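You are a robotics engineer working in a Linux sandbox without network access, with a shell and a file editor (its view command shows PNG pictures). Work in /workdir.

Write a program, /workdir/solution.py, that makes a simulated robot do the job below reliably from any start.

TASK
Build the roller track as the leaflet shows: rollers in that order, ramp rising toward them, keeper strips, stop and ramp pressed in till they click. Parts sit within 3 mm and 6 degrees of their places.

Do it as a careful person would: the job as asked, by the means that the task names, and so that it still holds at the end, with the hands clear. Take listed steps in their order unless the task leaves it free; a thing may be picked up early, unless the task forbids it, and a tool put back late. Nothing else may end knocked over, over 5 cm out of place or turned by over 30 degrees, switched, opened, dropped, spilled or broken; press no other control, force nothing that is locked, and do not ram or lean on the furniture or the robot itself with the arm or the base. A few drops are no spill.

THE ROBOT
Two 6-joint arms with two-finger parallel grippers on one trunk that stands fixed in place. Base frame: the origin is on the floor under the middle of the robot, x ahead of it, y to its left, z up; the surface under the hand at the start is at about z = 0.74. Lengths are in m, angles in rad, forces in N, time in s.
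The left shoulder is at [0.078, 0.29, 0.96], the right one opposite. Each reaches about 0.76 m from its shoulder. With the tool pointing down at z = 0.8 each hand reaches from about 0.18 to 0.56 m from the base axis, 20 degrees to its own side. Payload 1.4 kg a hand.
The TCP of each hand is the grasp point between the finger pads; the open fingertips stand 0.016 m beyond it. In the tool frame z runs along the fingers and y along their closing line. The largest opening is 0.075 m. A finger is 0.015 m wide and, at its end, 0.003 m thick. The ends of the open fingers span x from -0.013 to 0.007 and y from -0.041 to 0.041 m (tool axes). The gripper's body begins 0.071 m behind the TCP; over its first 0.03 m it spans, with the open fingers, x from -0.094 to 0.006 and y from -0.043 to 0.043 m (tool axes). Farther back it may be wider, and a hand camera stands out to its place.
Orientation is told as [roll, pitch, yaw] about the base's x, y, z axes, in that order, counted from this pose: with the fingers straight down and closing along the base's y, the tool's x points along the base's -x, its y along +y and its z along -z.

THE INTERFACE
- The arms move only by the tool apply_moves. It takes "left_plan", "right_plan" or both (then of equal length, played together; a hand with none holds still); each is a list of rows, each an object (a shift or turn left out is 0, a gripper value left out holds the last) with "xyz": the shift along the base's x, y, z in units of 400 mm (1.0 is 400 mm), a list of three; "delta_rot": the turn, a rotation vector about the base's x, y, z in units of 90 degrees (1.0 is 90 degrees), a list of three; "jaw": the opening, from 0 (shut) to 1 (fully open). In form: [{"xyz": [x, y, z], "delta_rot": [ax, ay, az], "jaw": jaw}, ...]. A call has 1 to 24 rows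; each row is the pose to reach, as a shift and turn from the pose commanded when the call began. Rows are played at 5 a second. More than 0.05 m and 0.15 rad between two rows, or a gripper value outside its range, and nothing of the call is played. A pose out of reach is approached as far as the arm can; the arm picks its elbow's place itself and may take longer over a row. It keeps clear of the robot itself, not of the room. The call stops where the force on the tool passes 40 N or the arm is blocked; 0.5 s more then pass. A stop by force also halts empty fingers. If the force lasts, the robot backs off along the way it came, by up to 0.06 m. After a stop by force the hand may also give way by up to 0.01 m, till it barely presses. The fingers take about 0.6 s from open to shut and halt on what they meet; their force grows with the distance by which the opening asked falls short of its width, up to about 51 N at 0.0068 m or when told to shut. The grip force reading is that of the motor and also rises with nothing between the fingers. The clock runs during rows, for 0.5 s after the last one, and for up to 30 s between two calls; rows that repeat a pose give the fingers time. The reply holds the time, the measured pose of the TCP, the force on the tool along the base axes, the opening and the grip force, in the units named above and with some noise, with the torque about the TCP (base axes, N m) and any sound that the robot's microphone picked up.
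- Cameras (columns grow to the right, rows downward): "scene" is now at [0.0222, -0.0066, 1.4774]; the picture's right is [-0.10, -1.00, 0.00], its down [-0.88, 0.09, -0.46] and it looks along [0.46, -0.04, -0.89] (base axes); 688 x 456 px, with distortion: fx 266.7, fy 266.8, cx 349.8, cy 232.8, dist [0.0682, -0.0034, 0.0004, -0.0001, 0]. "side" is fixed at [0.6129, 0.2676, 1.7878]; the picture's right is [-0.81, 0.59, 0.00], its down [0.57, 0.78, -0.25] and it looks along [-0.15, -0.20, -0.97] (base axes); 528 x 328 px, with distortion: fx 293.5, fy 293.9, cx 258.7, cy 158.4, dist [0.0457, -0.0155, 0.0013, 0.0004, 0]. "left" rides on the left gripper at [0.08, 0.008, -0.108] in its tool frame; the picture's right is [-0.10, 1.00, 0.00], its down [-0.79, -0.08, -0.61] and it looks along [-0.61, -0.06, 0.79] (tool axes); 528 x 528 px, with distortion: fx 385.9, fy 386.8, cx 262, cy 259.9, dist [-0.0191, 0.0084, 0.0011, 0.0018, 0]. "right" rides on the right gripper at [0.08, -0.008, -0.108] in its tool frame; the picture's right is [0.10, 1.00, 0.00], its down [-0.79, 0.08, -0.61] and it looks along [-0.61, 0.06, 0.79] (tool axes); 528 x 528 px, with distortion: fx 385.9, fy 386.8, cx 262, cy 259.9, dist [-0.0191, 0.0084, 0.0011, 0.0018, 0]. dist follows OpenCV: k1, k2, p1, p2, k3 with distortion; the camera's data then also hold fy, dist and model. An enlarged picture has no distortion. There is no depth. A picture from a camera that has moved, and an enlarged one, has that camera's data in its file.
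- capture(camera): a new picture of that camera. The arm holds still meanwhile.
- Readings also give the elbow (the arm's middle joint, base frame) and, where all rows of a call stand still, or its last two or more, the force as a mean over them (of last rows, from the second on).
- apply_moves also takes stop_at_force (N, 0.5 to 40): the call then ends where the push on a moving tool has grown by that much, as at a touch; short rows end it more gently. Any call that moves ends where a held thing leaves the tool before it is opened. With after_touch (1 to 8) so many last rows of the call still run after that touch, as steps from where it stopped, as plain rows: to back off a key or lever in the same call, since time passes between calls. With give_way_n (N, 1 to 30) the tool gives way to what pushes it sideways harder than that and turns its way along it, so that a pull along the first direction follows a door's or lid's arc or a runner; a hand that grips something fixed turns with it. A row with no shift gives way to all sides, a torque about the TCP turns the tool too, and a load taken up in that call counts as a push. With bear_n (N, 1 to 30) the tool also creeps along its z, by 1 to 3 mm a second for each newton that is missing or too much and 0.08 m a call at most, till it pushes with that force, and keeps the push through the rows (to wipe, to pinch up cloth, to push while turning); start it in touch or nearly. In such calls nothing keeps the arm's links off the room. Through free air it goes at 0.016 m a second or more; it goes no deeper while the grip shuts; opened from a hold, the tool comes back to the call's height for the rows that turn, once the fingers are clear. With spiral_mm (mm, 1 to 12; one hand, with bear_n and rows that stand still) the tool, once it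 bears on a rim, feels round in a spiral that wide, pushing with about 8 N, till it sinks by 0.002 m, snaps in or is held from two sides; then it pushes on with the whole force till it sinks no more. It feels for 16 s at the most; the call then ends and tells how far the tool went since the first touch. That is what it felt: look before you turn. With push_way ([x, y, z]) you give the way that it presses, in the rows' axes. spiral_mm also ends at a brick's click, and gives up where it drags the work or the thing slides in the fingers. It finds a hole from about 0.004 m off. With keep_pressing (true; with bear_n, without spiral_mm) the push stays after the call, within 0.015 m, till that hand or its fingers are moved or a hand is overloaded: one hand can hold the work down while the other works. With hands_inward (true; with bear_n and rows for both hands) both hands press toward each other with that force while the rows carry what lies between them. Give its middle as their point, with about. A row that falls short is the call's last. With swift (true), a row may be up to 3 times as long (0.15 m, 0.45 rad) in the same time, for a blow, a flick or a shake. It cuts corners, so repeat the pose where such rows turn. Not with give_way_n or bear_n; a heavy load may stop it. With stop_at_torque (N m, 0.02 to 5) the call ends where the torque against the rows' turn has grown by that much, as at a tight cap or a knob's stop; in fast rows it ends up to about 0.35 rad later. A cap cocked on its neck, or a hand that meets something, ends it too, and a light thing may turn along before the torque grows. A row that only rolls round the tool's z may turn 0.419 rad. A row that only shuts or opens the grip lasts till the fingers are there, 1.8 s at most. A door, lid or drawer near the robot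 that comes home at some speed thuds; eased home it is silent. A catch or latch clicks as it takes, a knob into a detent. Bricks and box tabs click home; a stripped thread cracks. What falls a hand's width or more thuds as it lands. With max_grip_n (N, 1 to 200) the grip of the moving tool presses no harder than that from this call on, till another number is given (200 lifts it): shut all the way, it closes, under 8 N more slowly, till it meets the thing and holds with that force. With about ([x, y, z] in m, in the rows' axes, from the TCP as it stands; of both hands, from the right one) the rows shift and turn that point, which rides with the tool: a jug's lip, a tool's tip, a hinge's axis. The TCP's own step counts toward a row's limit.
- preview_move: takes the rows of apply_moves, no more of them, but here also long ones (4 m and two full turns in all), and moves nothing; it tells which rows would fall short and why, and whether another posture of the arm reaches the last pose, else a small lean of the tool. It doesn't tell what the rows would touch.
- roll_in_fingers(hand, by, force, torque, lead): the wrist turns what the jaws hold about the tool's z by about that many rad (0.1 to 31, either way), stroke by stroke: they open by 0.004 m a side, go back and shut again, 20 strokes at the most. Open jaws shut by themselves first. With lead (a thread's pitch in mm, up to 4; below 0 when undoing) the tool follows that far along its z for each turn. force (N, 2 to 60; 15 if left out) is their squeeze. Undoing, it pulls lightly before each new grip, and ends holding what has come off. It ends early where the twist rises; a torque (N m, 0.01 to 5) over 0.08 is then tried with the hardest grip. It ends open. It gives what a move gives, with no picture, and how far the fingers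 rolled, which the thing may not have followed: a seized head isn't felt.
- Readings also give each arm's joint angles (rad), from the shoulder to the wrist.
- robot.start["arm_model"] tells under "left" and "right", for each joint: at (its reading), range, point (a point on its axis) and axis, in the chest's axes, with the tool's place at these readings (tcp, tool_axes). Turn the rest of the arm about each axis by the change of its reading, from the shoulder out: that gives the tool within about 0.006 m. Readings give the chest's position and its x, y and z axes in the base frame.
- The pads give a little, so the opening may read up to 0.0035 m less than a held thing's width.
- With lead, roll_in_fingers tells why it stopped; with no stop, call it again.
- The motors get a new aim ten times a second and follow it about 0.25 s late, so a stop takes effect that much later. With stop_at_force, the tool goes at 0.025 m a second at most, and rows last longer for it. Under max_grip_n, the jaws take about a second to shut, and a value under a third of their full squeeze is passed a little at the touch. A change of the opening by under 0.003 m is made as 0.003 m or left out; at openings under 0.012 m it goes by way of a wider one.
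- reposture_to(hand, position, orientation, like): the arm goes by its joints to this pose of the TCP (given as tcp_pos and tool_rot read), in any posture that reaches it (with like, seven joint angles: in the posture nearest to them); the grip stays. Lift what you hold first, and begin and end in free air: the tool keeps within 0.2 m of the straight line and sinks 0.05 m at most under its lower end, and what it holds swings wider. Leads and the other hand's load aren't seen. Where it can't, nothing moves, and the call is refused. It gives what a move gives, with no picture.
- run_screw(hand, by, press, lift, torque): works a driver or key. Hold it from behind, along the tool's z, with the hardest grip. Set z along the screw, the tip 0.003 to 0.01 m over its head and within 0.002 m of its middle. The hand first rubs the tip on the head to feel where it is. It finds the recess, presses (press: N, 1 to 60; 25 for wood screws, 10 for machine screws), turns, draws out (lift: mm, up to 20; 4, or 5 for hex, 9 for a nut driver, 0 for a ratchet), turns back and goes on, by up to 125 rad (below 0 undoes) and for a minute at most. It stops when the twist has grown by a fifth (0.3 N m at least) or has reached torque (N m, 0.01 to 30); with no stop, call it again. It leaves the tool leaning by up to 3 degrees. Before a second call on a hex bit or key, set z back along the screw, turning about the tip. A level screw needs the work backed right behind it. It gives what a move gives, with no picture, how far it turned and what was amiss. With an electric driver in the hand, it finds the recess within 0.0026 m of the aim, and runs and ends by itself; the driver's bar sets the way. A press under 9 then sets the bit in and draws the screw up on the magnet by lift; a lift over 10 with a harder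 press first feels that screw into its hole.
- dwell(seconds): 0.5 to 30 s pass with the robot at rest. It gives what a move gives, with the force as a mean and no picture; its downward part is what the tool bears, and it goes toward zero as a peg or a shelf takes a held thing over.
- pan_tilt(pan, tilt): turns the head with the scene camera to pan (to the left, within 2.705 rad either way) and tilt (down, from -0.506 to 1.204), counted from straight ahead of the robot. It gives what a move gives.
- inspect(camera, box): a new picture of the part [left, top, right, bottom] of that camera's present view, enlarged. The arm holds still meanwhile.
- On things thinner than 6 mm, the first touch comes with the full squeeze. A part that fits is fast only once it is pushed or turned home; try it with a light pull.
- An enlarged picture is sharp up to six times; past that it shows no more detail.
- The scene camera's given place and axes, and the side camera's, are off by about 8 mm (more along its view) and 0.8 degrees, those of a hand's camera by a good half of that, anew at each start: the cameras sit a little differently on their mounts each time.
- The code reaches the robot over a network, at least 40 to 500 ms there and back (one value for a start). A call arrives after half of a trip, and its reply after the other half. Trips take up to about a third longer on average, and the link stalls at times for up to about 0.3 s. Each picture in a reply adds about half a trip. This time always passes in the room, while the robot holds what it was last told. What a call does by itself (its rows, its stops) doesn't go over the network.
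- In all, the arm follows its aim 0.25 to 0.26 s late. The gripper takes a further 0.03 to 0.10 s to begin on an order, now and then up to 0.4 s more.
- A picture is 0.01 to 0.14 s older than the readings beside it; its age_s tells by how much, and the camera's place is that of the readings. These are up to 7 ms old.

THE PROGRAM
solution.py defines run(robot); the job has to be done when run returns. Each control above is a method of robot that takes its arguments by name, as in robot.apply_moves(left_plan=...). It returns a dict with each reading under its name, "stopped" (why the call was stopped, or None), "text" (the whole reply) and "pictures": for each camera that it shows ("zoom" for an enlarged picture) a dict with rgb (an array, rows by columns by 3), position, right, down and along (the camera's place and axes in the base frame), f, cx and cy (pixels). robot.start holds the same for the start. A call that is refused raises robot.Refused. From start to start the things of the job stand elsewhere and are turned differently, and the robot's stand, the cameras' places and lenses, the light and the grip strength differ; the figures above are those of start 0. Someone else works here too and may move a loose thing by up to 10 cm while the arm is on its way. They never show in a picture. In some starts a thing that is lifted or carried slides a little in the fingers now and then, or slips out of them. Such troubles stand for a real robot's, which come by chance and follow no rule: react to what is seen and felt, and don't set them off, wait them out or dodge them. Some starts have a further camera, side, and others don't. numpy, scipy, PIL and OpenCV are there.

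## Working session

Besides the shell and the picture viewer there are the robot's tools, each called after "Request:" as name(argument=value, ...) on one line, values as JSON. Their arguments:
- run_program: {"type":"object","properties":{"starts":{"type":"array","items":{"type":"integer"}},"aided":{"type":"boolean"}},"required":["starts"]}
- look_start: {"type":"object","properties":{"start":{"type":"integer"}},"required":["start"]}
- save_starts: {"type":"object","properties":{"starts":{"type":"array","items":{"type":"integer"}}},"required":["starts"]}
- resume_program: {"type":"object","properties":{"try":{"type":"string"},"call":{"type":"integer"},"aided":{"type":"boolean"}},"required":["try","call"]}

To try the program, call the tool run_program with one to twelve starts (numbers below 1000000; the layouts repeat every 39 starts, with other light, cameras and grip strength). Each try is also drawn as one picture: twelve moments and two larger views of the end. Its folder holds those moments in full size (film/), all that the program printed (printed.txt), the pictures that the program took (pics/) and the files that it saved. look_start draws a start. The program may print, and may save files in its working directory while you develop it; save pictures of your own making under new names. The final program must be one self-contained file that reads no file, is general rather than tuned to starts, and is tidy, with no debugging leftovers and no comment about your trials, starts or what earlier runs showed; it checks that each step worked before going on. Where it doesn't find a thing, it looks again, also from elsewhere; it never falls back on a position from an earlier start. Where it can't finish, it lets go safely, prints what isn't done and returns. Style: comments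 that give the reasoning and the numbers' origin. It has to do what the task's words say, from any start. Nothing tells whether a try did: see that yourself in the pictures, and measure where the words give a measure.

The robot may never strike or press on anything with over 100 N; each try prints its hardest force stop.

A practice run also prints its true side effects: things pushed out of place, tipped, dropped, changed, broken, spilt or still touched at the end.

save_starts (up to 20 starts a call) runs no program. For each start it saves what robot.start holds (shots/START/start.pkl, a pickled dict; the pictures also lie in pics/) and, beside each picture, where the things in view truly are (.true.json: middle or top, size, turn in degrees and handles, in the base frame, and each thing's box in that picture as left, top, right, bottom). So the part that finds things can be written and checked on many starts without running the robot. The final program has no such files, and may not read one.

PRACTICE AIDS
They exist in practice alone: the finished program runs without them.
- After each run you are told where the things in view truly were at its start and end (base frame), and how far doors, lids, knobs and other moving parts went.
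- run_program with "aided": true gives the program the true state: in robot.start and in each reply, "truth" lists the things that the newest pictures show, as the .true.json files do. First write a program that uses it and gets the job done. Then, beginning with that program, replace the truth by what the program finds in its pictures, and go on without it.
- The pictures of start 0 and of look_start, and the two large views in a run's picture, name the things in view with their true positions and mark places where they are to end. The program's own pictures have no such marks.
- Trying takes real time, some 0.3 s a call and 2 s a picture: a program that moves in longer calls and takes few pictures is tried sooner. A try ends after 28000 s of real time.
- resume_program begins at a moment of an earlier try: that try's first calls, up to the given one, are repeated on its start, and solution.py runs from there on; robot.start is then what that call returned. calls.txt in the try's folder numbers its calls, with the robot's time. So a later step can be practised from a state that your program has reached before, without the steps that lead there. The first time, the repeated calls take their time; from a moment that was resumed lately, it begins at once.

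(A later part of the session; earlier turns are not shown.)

Request:
run_program(starts=[2,7,8,9,12,16,18,22,24,36], aided=true)

```text
start 2: the program ran to its end; ended at 2648 s after 1591 calls; force stops 0; side effects: none; picture: runs/030_start2/film.png
truly, at the start (base frame, m): track channel middle [0.454, -0.091, 0.756], turned -84.0 degrees; plain roller middle [0.356, 0.285, 0.763], turned 0.0 degrees; brake roller middle [0.422, -0.385, 0.763], turned 0.0 degrees; plain roller middle [0.487, 0.285, 0.763], turned 0.0 degrees; plain roller middle [0.554, 0.285, 0.763], turned 0.0 degrees; brake roller middle [0.553, -0.385, 0.763], turned 0.0 degrees; plain roller middle [0.487, -0.385, 0.763], turned 0.0 degrees; plain roller middle [0.355, -0.385, 0.763], turned 0.0 degrees; entry roller middle [0.421, 0.285, 0.763], turned 0.0 degrees; keeper strip middle [0.541, 0.085, 0.763], turned -90.0 degrees; keeper strip middle [0.308, 0.144, 0.745], turned 69.0 degrees; keeper strip middle [0.658, -0.252, 0.745], turned 93.0 degrees; keeper strip middle [0.588, -0.185, 0.763], turned -90.0 degrees; carton stop middle [0.263, -0.352, 0.751], turned -8.0 degrees; entry ramp middle [0.303, -0.123, 0.755], turned -114.0 degrees
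truly, at the end (base frame, m): track channel middle [0.454, -0.09, 0.756], turned -84.0 degrees; plain roller middle [0.451, -0.064, 0.765], turned -83.0 degrees; brake roller middle [0.457, -0.116, 0.765], turned 96.0 degrees; plain roller middle [0.434, 0.09, 0.765], turned -84.0 degrees; plain roller middle [0.445, -0.012, 0.765], turned -84.0 degrees; brake roller middle [0.439, 0.039, 0.765], turned 96.0 degrees; plain roller middle [0.468, -0.219, 0.765], turned 96.0 degrees; plain roller middle [0.462, -0.167, 0.765], turned -84.0 degrees; entry roller middle [0.473, -0.271, 0.765], turned -83.0 degrees; keeper strip middle [0.415, 0.01, 0.762], turned 96.0 degrees; keeper strip middle [0.437, -0.196, 0.762], turned -84.0 degrees; keeper strip middle [0.471, 0.016, 0.762], turned 96.0 degrees; keeper strip middle [0.493, -0.19, 0.762], turned 96.0 degrees; carton stop middle [0.432, 0.118, 0.787], turned 96.0 degrees; entry ramp middle [0.303, -0.123, 0.755], turned -114.0 degrees
Gave up: no hand reaches the white roller
Not done: white roller, stop, ramp
troubles 31 real 1836 cpu 340

start 7: the program ran to its end; ended at 1120 s after 679 calls; force stops 0; side effects: none; picture: runs/030_start7/film.png
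truly, at the start (base frame, m): track channel middle [0.5, 0.077, 0.756], turned -91.0 degrees; plain roller middle [0.406, 0.385, 0.763], turned 0.0 degrees; brake roller middle [0.472, -0.285, 0.763], turned 0.0 degrees; plain roller middle [0.537, 0.385, 0.763], turned 0.0 degrees; plain roller middle [0.604, 0.385, 0.763], turned 0.0 degrees; brake roller middle [0.603, -0.285, 0.763], turned 0.0 degrees; plain roller middle [0.537, -0.285, 0.763], turned 0.0 degrees; plain roller middle [0.405, -0.285, 0.763], turned 0.0 degrees; entry roller middle [0.471, 0.385, 0.763], turned 0.0 degrees; keeper strip middle [0.71, 0.081, 0.745], turned -103.0 degrees; keeper strip middle [0.639, 0.185, 0.763], turned -90.0 degrees; keeper strip middle [0.695, -0.297, 0.745], turned 77.0 degrees; keeper strip middle [0.639, -0.085, 0.763], turned -90.0 degrees; carton stop middle [0.504, -0.376, 0.751], turned 29.0 degrees; entry ramp middle [0.386, 0.257, 0.755], turned 57.0 degrees
truly, at the end (base frame, m): track channel middle [0.515, 0.073, 0.774], turned -81.0 degrees; plain roller middle [0.501, 0.255, 0.773], turned -92.0 degrees; brake roller middle [0.533, 0.05, 0.773], turned 87.0 degrees; plain roller middle [0.52, 0.101, 0.773], turned -72.0 degrees; plain roller middle [0.517, 0.152, 0.773], turned -115.0 degrees; brake roller middle [0.507, 0.203, 0.773], turned 65.0 degrees; plain roller middle [0.548, -0.053, 0.773], turned 88.0 degrees; plain roller middle [0.54, -0.002, 0.773], turned 64.0 degrees; entry roller middle [0.556, -0.105, 0.773], turned -26.0 degrees; keeper strip middle [0.71, 0.081, 0.745], turned -103.0 degrees; keeper strip middle [0.515, 0.178, 0.745], turned 99.0 degrees; keeper strip middle [0.695, -0.297, 0.745], turned 77.0 degrees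; keeper strip middle [0.639, -0.085, 0.763], turned -90.0 degrees; carton stop middle [0.504, -0.376, 0.751], turned 29.0 degrees; entry ramp middle [0.386, 0.257, 0.755], turned 57.0 degrees
Gave up: the channel isn't to be seen
Not done: keeper strip, keeper strip, keeper strip, keeper strip, stop, ramp
troubles 31 real 934 cpu 128

start 8: the program ran to its end; ended at 1353 s after 709 calls; force stops 0; side effects: none; picture: runs/030_start8/film.png
truly, at the start (base frame, m): track channel middle [0.345, 0.05, 0.756], turned -90.0 degrees; plain roller middle [0.256, 0.385, 0.763], turned 0.0 degrees; brake roller middle [0.322, -0.285, 0.763], turned 0.0 degrees; plain roller middle [0.387, 0.385, 0.763], turned 0.0 degrees; plain roller middle [0.454, 0.385, 0.763], turned 0.0 degrees; brake roller middle [0.453, -0.285, 0.763], turned 0.0 degrees; plain roller middle [0.387, -0.285, 0.763], turned 0.0 degrees; plain roller middle [0.255, -0.285, 0.763], turned 0.0 degrees; entry roller middle [0.321, 0.385, 0.763], turned 0.0 degrees; keeper strip middle [0.428, 0.221, 0.763], turned 107.0 degrees; keeper strip middle [0.489, 0.185, 0.763], turned -90.0 degrees; keeper strip middle [0.208, -0.263, 0.747], turned -93.0 degrees; keeper strip middle [0.565, 0.168, 0.745], turned -93.0 degrees; carton stop middle [0.241, -0.066, 0.751], turned 119.0 degrees; entry ramp middle [0.23, 0.184, 0.755], turned -61.0 degrees; leaflet middle [0.724, 0.284, 0.873], turned -93.0 degrees
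truly, at the end (base frame, m): track channel middle [0.345, 0.05, 0.756], turned -90.0 degrees; plain roller middle [0.344, 0.075, 0.765], turned -90.0 degrees; brake roller middle [0.344, 0.179, 0.765], turned 89.0 degrees; plain roller middle [0.345, 0.127, 0.765], turned -90.0 degrees; plain roller middle [0.344, 0.231, 0.765], turned -90.0 degrees; brake roller middle [0.344, 0.024, 0.765], turned 90.0 degrees; plain roller middle [0.345, -0.029, 0.765], turned 90.0 degrees; plain roller middle [0.344, -0.081, 0.765], turned 90.0 degrees; entry roller middle [0.344, -0.133, 0.765], turned -90.0 degrees; keeper strip middle [0.373, 0.153, 0.762], turned -90.0 degrees; keeper strip middle [0.317, -0.054, 0.762], turned 90.0 degrees; keeper strip middle [0.317, 0.153, 0.762], turned -90.0 degrees; keeper strip middle [0.373, -0.054, 0.762], turned 90.0 degrees; carton stop middle [0.345, 0.275, 0.778], turned -90.0 degrees; entry ramp middle [0.345, -0.172, 0.764], turned -90.0 degrees
The roller track is built.
troubles 1 real 994 cpu 137

start 9: the program ran to its end; ended at 379 s after 208 calls; force stops 0; side effects: none; picture: runs/030_start9/film.png
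truly, at the start (base frame, m): track channel middle [0.502, -0.183, 0.756], turned 92.0 degrees; plain roller middle [0.406, 0.185, 0.763], turned 0.0 degrees; brake roller middle [0.472, -0.485, 0.763], turned 0.0 degrees; plain roller middle [0.537, 0.185, 0.763], turned 0.0 degrees; plain roller middle [0.604, 0.185, 0.763], turned 0.0 degrees; brake roller middle [0.603, -0.485, 0.763], turned 0.0 degrees; plain roller middle [0.537, -0.485, 0.763], turned 0.0 degrees; plain roller middle [0.405, -0.485, 0.763], turned 0.0 degrees; entry roller middle [0.471, 0.185, 0.763], turned 0.0 degrees; keeper strip middle [0.375, -0.093, 0.745], turned -125.0 degrees; keeper strip middle [0.524, 0.122, 0.745], turned -4.0 degrees; keeper strip middle [0.591, -0.285, 0.763], turned -90.0 degrees; keeper strip middle [0.714, -0.377, 0.745], turned -81.0 degrees; carton stop middle [0.307, -0.472, 0.751], turned -54.0 degrees; entry ramp middle [0.442, 0.277, 0.755], turned 114.0 degrees
truly, at the end (base frame, m): track channel middle [0.502, -0.183, 0.756], turned 92.0 degrees; plain roller middle [0.406, 0.185, 0.763], turned 0.0 degrees; brake roller middle [0.472, -0.485, 0.763], turned 0.0 degrees; plain roller middle [0.537, 0.185, 0.763], turned 0.0 degrees; plain roller middle [0.604, 0.185, 0.763], turned 0.0 degrees; brake roller middle [0.603, -0.485, 0.763], turned 0.0 degrees; plain roller middle [0.537, -0.485, 0.763], turned 0.0 degrees; plain roller middle [0.405, -0.485, 0.763], turned 0.0 degrees; entry roller middle [0.471, 0.185, 0.763], turned 0.0 degrees; keeper strip middle [0.375, -0.093, 0.745], turned -125.0 degrees; keeper strip middle [0.524, 0.122, 0.745], turned -4.0 degrees; keeper strip middle [0.591, -0.285, 0.763], turned -90.0 degrees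; keeper strip middle [0.714, -0.377, 0.745], turned -81.0 degrees; carton stop middle [0.307, -0.472, 0.751], turned -54.0 degrees; entry ramp middle [0.442, 0.277, 0.755], turned 114.0 degrees
Gave up: the hands' cameras don't make out the bench
Not done: blue roller, red roller, red roller, white roller, white roller, white roller, white roller, white roller, keeper strip, keeper strip, keeper strip, keeper strip, stop, ramp
troubles 0 real 310 cpu 39

start 12: the program ran to its end; ended at 2339 s after 1119 calls; force stops 0; side effects: none; picture: runs/030_start12/film.png
truly, at the start (base frame, m): track channel middle [0.503, 0.041, 0.756], turned 87.0 degrees; plain roller middle [0.406, 0.385, 0.763], turned 0.0 degrees; brake roller middle [0.472, -0.285, 0.763], turned 0.0 degrees; plain roller middle [0.537, 0.385, 0.763], turned 0.0 degrees; plain roller middle [0.604, 0.385, 0.763], turned 0.0 degrees; brake roller middle [0.603, -0.285, 0.763], turned 0.0 degrees; plain roller middle [0.537, -0.285, 0.763], turned 0.0 degrees; plain roller middle [0.405, -0.285, 0.763], turned 0.0 degrees; entry roller middle [0.471, 0.385, 0.763], turned 0.0 degrees; keeper strip middle [0.591, 0.185, 0.763], turned -90.0 degrees; keeper strip middle [0.639, 0.185, 0.763], turned -90.0 degrees; keeper strip middle [0.593, -0.052, 0.764], turned -84.0 degrees; keeper strip middle [0.358, -0.089, 0.745], turned -79.0 degrees; carton stop middle [0.698, -0.011, 0.751], turned 25.0 degrees; entry ramp middle [0.373, 0.074, 0.755], turned 50.0 degrees
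truly, at the end (base frame, m): track channel middle [0.494, 0.042, 0.756], turned 85.0 degrees; plain roller middle [0.5, 0.12, 0.765], turned -95.0 degrees; brake roller middle [0.483, -0.087, 0.765], turned 85.0 degrees; plain roller middle [0.505, 0.172, 0.765], turned 85.0 degrees; plain roller middle [0.492, 0.017, 0.765], turned 85.0 degrees; brake roller middle [0.496, 0.068, 0.765], turned -95.0 degrees; plain roller middle [0.487, -0.036, 0.765], turned 85.0 degrees; plain roller middle [0.479, -0.139, 0.765], turned 85.0 degrees; entry roller middle [0.509, 0.223, 0.765], turned 85.0 degrees; keeper strip middle [0.475, 0.148, 0.762], turned -95.0 degrees; keeper strip middle [0.531, 0.143, 0.762], turned -95.0 degrees; keeper strip middle [0.513, -0.064, 0.762], turned -95.0 degrees; keeper strip middle [0.458, -0.059, 0.762], turned 85.0 degrees; carton stop middle [0.475, -0.182, 0.778], turned 85.0 degrees; entry ramp middle [0.513, 0.263, 0.764], turned 85.0 degrees
The roller track is built.
troubles 9 real 1534 cpu 233

start 16: the program ran to its end; ended at 1936 s after 1064 calls; force stops 0; side effects: none; picture: runs/030_start16/film.png
truly, at the start (base frame, m): track channel middle [0.388, -0.074, 0.756], turned 89.0 degrees; plain roller middle [0.306, 0.285, 0.763], turned 0.0 degrees; brake roller middle [0.372, -0.385, 0.763], turned 0.0 degrees; plain roller middle [0.437, 0.285, 0.763], turned 0.0 degrees; plain roller middle [0.504, 0.285, 0.763], turned 0.0 degrees; brake roller middle [0.503, -0.385, 0.763], turned 0.0 degrees; plain roller middle [0.437, -0.385, 0.763], turned 0.0 degrees; plain roller middle [0.305, -0.385, 0.763], turned 0.0 degrees; entry roller middle [0.371, 0.285, 0.763], turned 0.0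 degrees; keeper strip middle [0.218, -0.156, 0.745], turned -93.0 degrees; keeper strip middle [0.624, -0.02, 0.745], turned -81.0 degrees; keeper strip middle [0.493, -0.089, 0.763], turned 86.0 degrees; keeper strip middle [0.62, -0.304, 0.745], turned -74.0 degrees; carton stop middle [0.233, -0.397, 0.751], turned 56.0 degrees; entry ramp middle [0.294, 0.019, 0.755], turned 28.0 degrees
truly, at the end (base frame, m): track channel middle [0.388, -0.074, 0.756], turned 88.0 degrees; plain roller middle [0.387, -0.101, 0.765], turned -91.0 degrees; brake roller middle [0.384, -0.204, 0.765], turned 88.0 degrees; plain roller middle [0.389, 0.003, 0.765], turned -91.0 degrees; plain roller middle [0.391, 0.055, 0.765], turned -91.0 degrees; brake roller middle [0.388, -0.049, 0.765], turned 89.0 degrees; plain roller middle [0.385, -0.153, 0.765], turned 89.0 degrees; plain roller middle [0.383, -0.256, 0.765], turned 88.0 degrees; entry roller middle [0.392, 0.107, 0.765], turned -91.0 degrees; keeper strip middle [0.357, -0.177, 0.762], turned 89.0 degrees; keeper strip middle [0.413, -0.179, 0.762], turned 88.0 degrees; keeper strip middle [0.362, 0.03, 0.762], turned 88.0 degrees; keeper strip middle [0.418, 0.029, 0.762], turned 88.0 degrees; carton stop middle [0.382, -0.299, 0.778], turned -92.0 degrees; entry ramp middle [0.393, 0.147, 0.764], turned 88.0 degrees
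The roller track is built.
troubles 9 real 1437 cpu 252

start 18: the program ran to its end; ended at 3965 s after 1974 calls; force stops 2, the hardest at 40 N; side effects: none; picture: runs/030_start18/film.png
truly, at the start (base frame, m): track channel middle [0.392, -0.012, 0.756], turned -90.0 degrees; plain roller middle [0.306, 0.335, 0.763], turned 0.0 degrees; brake roller middle [0.372, -0.335, 0.763], turned 0.0 degrees; plain roller middle [0.437, 0.335, 0.763], turned 0.0 degrees; plain roller middle [0.504, 0.335, 0.763], turned 0.0 degrees; brake roller middle [0.503, -0.335, 0.763], turned 0.0 degrees; plain roller middle [0.437, -0.335, 0.763], turned 0.0 degrees; plain roller middle [0.305, -0.335, 0.763], turned 0.0 degrees; entry roller middle [0.371, 0.335, 0.763], turned 0.0 degrees; keeper strip middle [0.597, 0.241, 0.747], turned -114.0 degrees; keeper strip middle [0.46, 0.126, 0.747], turned -89.0 degrees; keeper strip middle [0.218, -0.375, 0.745], turned 90.0 degrees; keeper strip middle [0.601, -0.135, 0.745], turned -89.0 degrees; carton stop middle [0.257, 0.013, 0.751], turned 97.0 degrees; entry ramp middle [0.25, -0.154, 0.755], turned 128.0 degrees; leaflet middle [0.793, 0.19, 0.873], turned -85.0 degrees
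truly, at the end (base frame, m): track channel middle [0.4, -0.011, 0.756], turned -90.0 degrees; plain roller middle [0.4, 0.171, 0.765], turned -90.0 degrees; brake roller middle [0.4, 0.119, 0.765], turned 90.0 degrees; plain roller middle [0.4, 0.067, 0.765], turned -90.0 degrees; plain roller middle [0.4, 0.015, 0.765], turned -90.0 degrees; brake roller middle [0.399, -0.037, 0.765], turned 90.0 degrees; plain roller middle [0.4, -0.141, 0.765], turned 90.0 degrees; plain roller middle [0.4, -0.089, 0.765], turned 90.0 degrees; entry roller middle [0.4, -0.193, 0.765], turned -90.0 degrees; keeper strip middle [0.372, 0.093, 0.762], turned 90.0 degrees; keeper strip middle [0.428, 0.093, 0.762], turned -90.0 degrees; keeper strip middle [0.356, -0.122, 0.752], turned -90.0 degrees; keeper strip middle [0.428, -0.115, 0.762], turned -90.0 degrees; carton stop middle [0.399, 0.199, 0.787], turned 90.0 degrees; entry ramp middle [0.25, -0.154, 0.755], turned 128.0 degrees
Gave up: a part is missing
Not done: white roller, stop, ramp
troubles 31 real 2211 cpu 380

start 22: the program ran to its end; ended at 1535 s after 774 calls; force stops 0; side effects: none; picture: runs/030_start22/film.png
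truly, at the start (base frame, m): track channel middle [0.395, -0.05, 0.756], turned -90.0 degrees; plain roller middle [0.306, 0.285, 0.763], turned 0.0 degrees; brake roller middle [0.372, -0.385, 0.763], turned 0.0 degrees; plain roller middle [0.437, 0.285, 0.763], turned 0.0 degrees; plain roller middle [0.504, 0.285, 0.763], turned 0.0 degrees; brake roller middle [0.503, -0.385, 0.763], turned 0.0 degrees; plain roller middle [0.437, -0.385, 0.763], turned 0.0 degrees; plain roller middle [0.305, -0.385, 0.763], turned 0.0 degrees; entry roller middle [0.371, 0.285, 0.763], turned 0.0 degrees; keeper strip middle [0.617, -0.215, 0.745], turned -85.0 degrees; keeper strip middle [0.617, 0.082, 0.745], turned -84.0 degrees; keeper strip middle [0.286, 0.053, 0.745], turned -125.0 degrees; keeper strip middle [0.463, -0.208, 0.759], turned 96.0 degrees; carton stop middle [0.299, -0.284, 0.751], turned 32.0 degrees; entry ramp middle [0.291, 0.199, 0.755], turned -58.0 degrees
truly, at the end (base frame, m): track channel middle [0.395, -0.05, 0.756], turned -90.0 degrees; plain roller middle [0.394, -0.024, 0.765], turned -90.0 degrees; brake roller middle [0.394, 0.08, 0.765], turned 90.0 degrees; plain roller middle [0.394, 0.132, 0.765], turned -90.0 degrees; plain roller middle [0.394, 0.027, 0.765], turned -90.0 degrees; brake roller middle [0.394, -0.076, 0.765], turned 90.0 degrees; plain roller middle [0.394, -0.128, 0.765], turned 90.0 degrees; plain roller middle [0.395, -0.181, 0.765], turned 90.0 degrees; entry roller middle [0.394, -0.232, 0.765], turned -90.0 degrees; keeper strip middle [0.423, 0.054, 0.762], turned 90.0 degrees; keeper strip middle [0.367, 0.054, 0.762], turned 90.0 degrees; keeper strip middle [0.367, -0.154, 0.762], turned -90.0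 degrees; keeper strip middle [0.423, -0.154, 0.762], turned -90.0 degrees; carton stop middle [0.395, 0.175, 0.778], turned -90.0 degrees; entry ramp middle [0.395, -0.272, 0.764], turned -90.0 degrees
The roller track is built.
troubles 2 real 1091 cpu 157

start 24: the program ran to its end; ended at 2104 s after 1170 calls; force stops 0; side effects: none; picture: runs/030_start24/film.png
truly, at the start (base frame, m): track channel middle [0.445, 0.05, 0.756], turned -90.0 degrees; plain roller middle [0.356, 0.385, 0.763], turned 0.0 degrees; brake roller middle [0.422, -0.285, 0.763], turned 0.0 degrees; plain roller middle [0.487, 0.385, 0.763], turned 0.0 degrees; plain roller middle [0.554, 0.385, 0.763], turned 0.0 degrees; brake roller middle [0.553, -0.285, 0.763], turned 0.0 degrees; plain roller middle [0.487, -0.285, 0.763], turned 0.0 degrees; plain roller middle [0.355, -0.285, 0.763], turned 0.0 degrees; entry roller middle [0.421, 0.385, 0.763], turned 0.0 degrees; keeper strip middle [0.298, 0.128, 0.745], turned -90.0 degrees; keeper strip middle [0.639, 0.256, 0.747], turned -109.0 degrees; keeper strip middle [0.669, -0.021, 0.745], turned 91.0 degrees; keeper strip middle [0.588, -0.085, 0.763], turned -90.0 degrees; carton stop middle [0.536, -0.197, 0.751], turned -14.0 degrees; entry ramp middle [0.358, 0.144, 0.755], turned 141.0 degrees
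truly, at the end (base frame, m): track channel middle [0.446, 0.049, 0.756], turned -90.0 degrees; plain roller middle [0.445, 0.127, 0.765], turned -90.0 degrees; brake roller middle [0.446, 0.023, 0.765], turned 90.0 degrees; plain roller middle [0.445, 0.075, 0.765], turned -90.0 degrees; plain roller middle [0.445, 0.231, 0.765], turned -90.0 degrees; brake roller middle [0.445, 0.179, 0.765], turned 90.0 degrees; plain roller middle [0.446, -0.029, 0.765], turned 90.0 degrees; plain roller middle [0.446, -0.081, 0.765], turned 90.0 degrees; entry roller middle [0.446, -0.133, 0.765], turned -90.0 degrees; keeper strip middle [0.418, -0.055, 0.762], turned 90.0 degrees; keeper strip middle [0.418, 0.153, 0.762], turned 90.0 degrees; keeper strip middle [0.474, 0.153, 0.762], turned 90.0 degrees; keeper strip middle [0.474, -0.055, 0.762], turned -90.0 degrees; carton stop middle [0.446, 0.274, 0.778], turned -90.0 degrees; entry ramp middle [0.445, -0.173, 0.764], turned -90.0 degrees
The roller track is built.
troubles 8 real 1519 cpu 248

start 36: the program ran to its end; ended at 413 s after 235 calls; force stops 0; side effects: none; picture: runs/030_start36/film.png
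truly, at the start (base frame, m): track channel middle [0.494, -0.15, 0.756], turned -90.0 degrees; plain roller middle [0.406, 0.185, 0.763], turned 0.0 degrees; brake roller middle [0.472, -0.485, 0.763], turned 0.0 degrees; plain roller middle [0.537, 0.185, 0.763], turned 0.0 degrees; plain roller middle [0.604, 0.185, 0.763], turned 0.0 degrees; brake roller middle [0.603, -0.485, 0.763], turned 0.0 degrees; plain roller middle [0.537, -0.485, 0.763], turned 0.0 degrees; plain roller middle [0.405, -0.485, 0.763], turned 0.0 degrees; entry roller middle [0.471, 0.185, 0.763], turned 0.0 degrees; keeper strip middle [0.488, 0.126, 0.745], turned 180.0 degrees; keeper strip middle [0.649, -0.002, 0.749], turned -173.0 degrees; keeper strip middle [0.735, -0.189, 0.745], turned -86.0 degrees; keeper strip middle [0.366, -0.28, 0.745], turned 72.0 degrees; carton stop middle [0.374, -0.575, 0.751], turned 59.0 degrees; entry ramp middle [0.421, 0.308, 0.755], turned 36.0 degrees
truly, at the end (base frame, m): track channel middle [0.494, -0.15, 0.756], turned -90.0 degrees; plain roller middle [0.406, 0.185, 0.763], turned 0.0 degrees; brake roller middle [0.472, -0.485, 0.763], turned 0.0 degrees; plain roller middle [0.537, 0.185, 0.763], turned 0.0 degrees; plain roller middle [0.604, 0.185, 0.763], turned 0.0 degrees; brake roller middle [0.603, -0.485, 0.763], turned 0.0 degrees; plain roller middle [0.537, -0.485, 0.763], turned 0.0 degrees; plain roller middle [0.405, -0.485, 0.763], turned 0.0 degrees; entry roller middle [0.471, 0.185, 0.763], turned 0.0 degrees; keeper strip middle [0.488, 0.126, 0.745], turned 180.0 degrees; keeper strip middle [0.649, -0.002, 0.749], turned -173.0 degrees; keeper strip middle [0.735, -0.189, 0.745], turned -86.0 degrees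; keeper strip middle [0.366, -0.28, 0.745], turned 72.0 degrees; carton stop middle [0.374, -0.575, 0.751], turned 59.0 degrees; entry ramp middle [0.421, 0.308, 0.755], turned 36.0 degrees
Gave up: the hands' cameras don't make out the bench
Not done: blue roller, red roller, red roller, white roller, white roller, white roller, white roller, white roller, keeper strip, keeper strip, keeper strip, keeper strip, stop, ramp
troubles 0 real 335 cpu 42
```

```bash
cd /workdir; ls; ls runs | tail -20; wc -l src/*
```

```text
dev
pics
runs
shots
solution.py
src
start0
022_start0
023_start0
024_start0
025_start0
026_start0
027_start0
028_start0
028_start1
028_start3
029_start0
030_start12
030_start16
030_start18
030_start2
030_start22
030_start24
030_start36
030_start7
030_start8
030_start9
   112 src/10_geom.py
    88 src/15_arm.py
   101 src/20_shape.py
   133 src/25_parts.py
   255 src/30_vision.py
   145 src/40_things.py
   277 src/45_survey.py
    93 src/50_terrain.py
   253 src/55_arm.py
    97 src/60_calibration.py
   106 src/62_grasps.py
   281 src/65_plan.py
   200 src/70_bench.py
   122 src/75_sight.py
   295 src/80_work.py
   149 src/90_job.py
  2707 total
```

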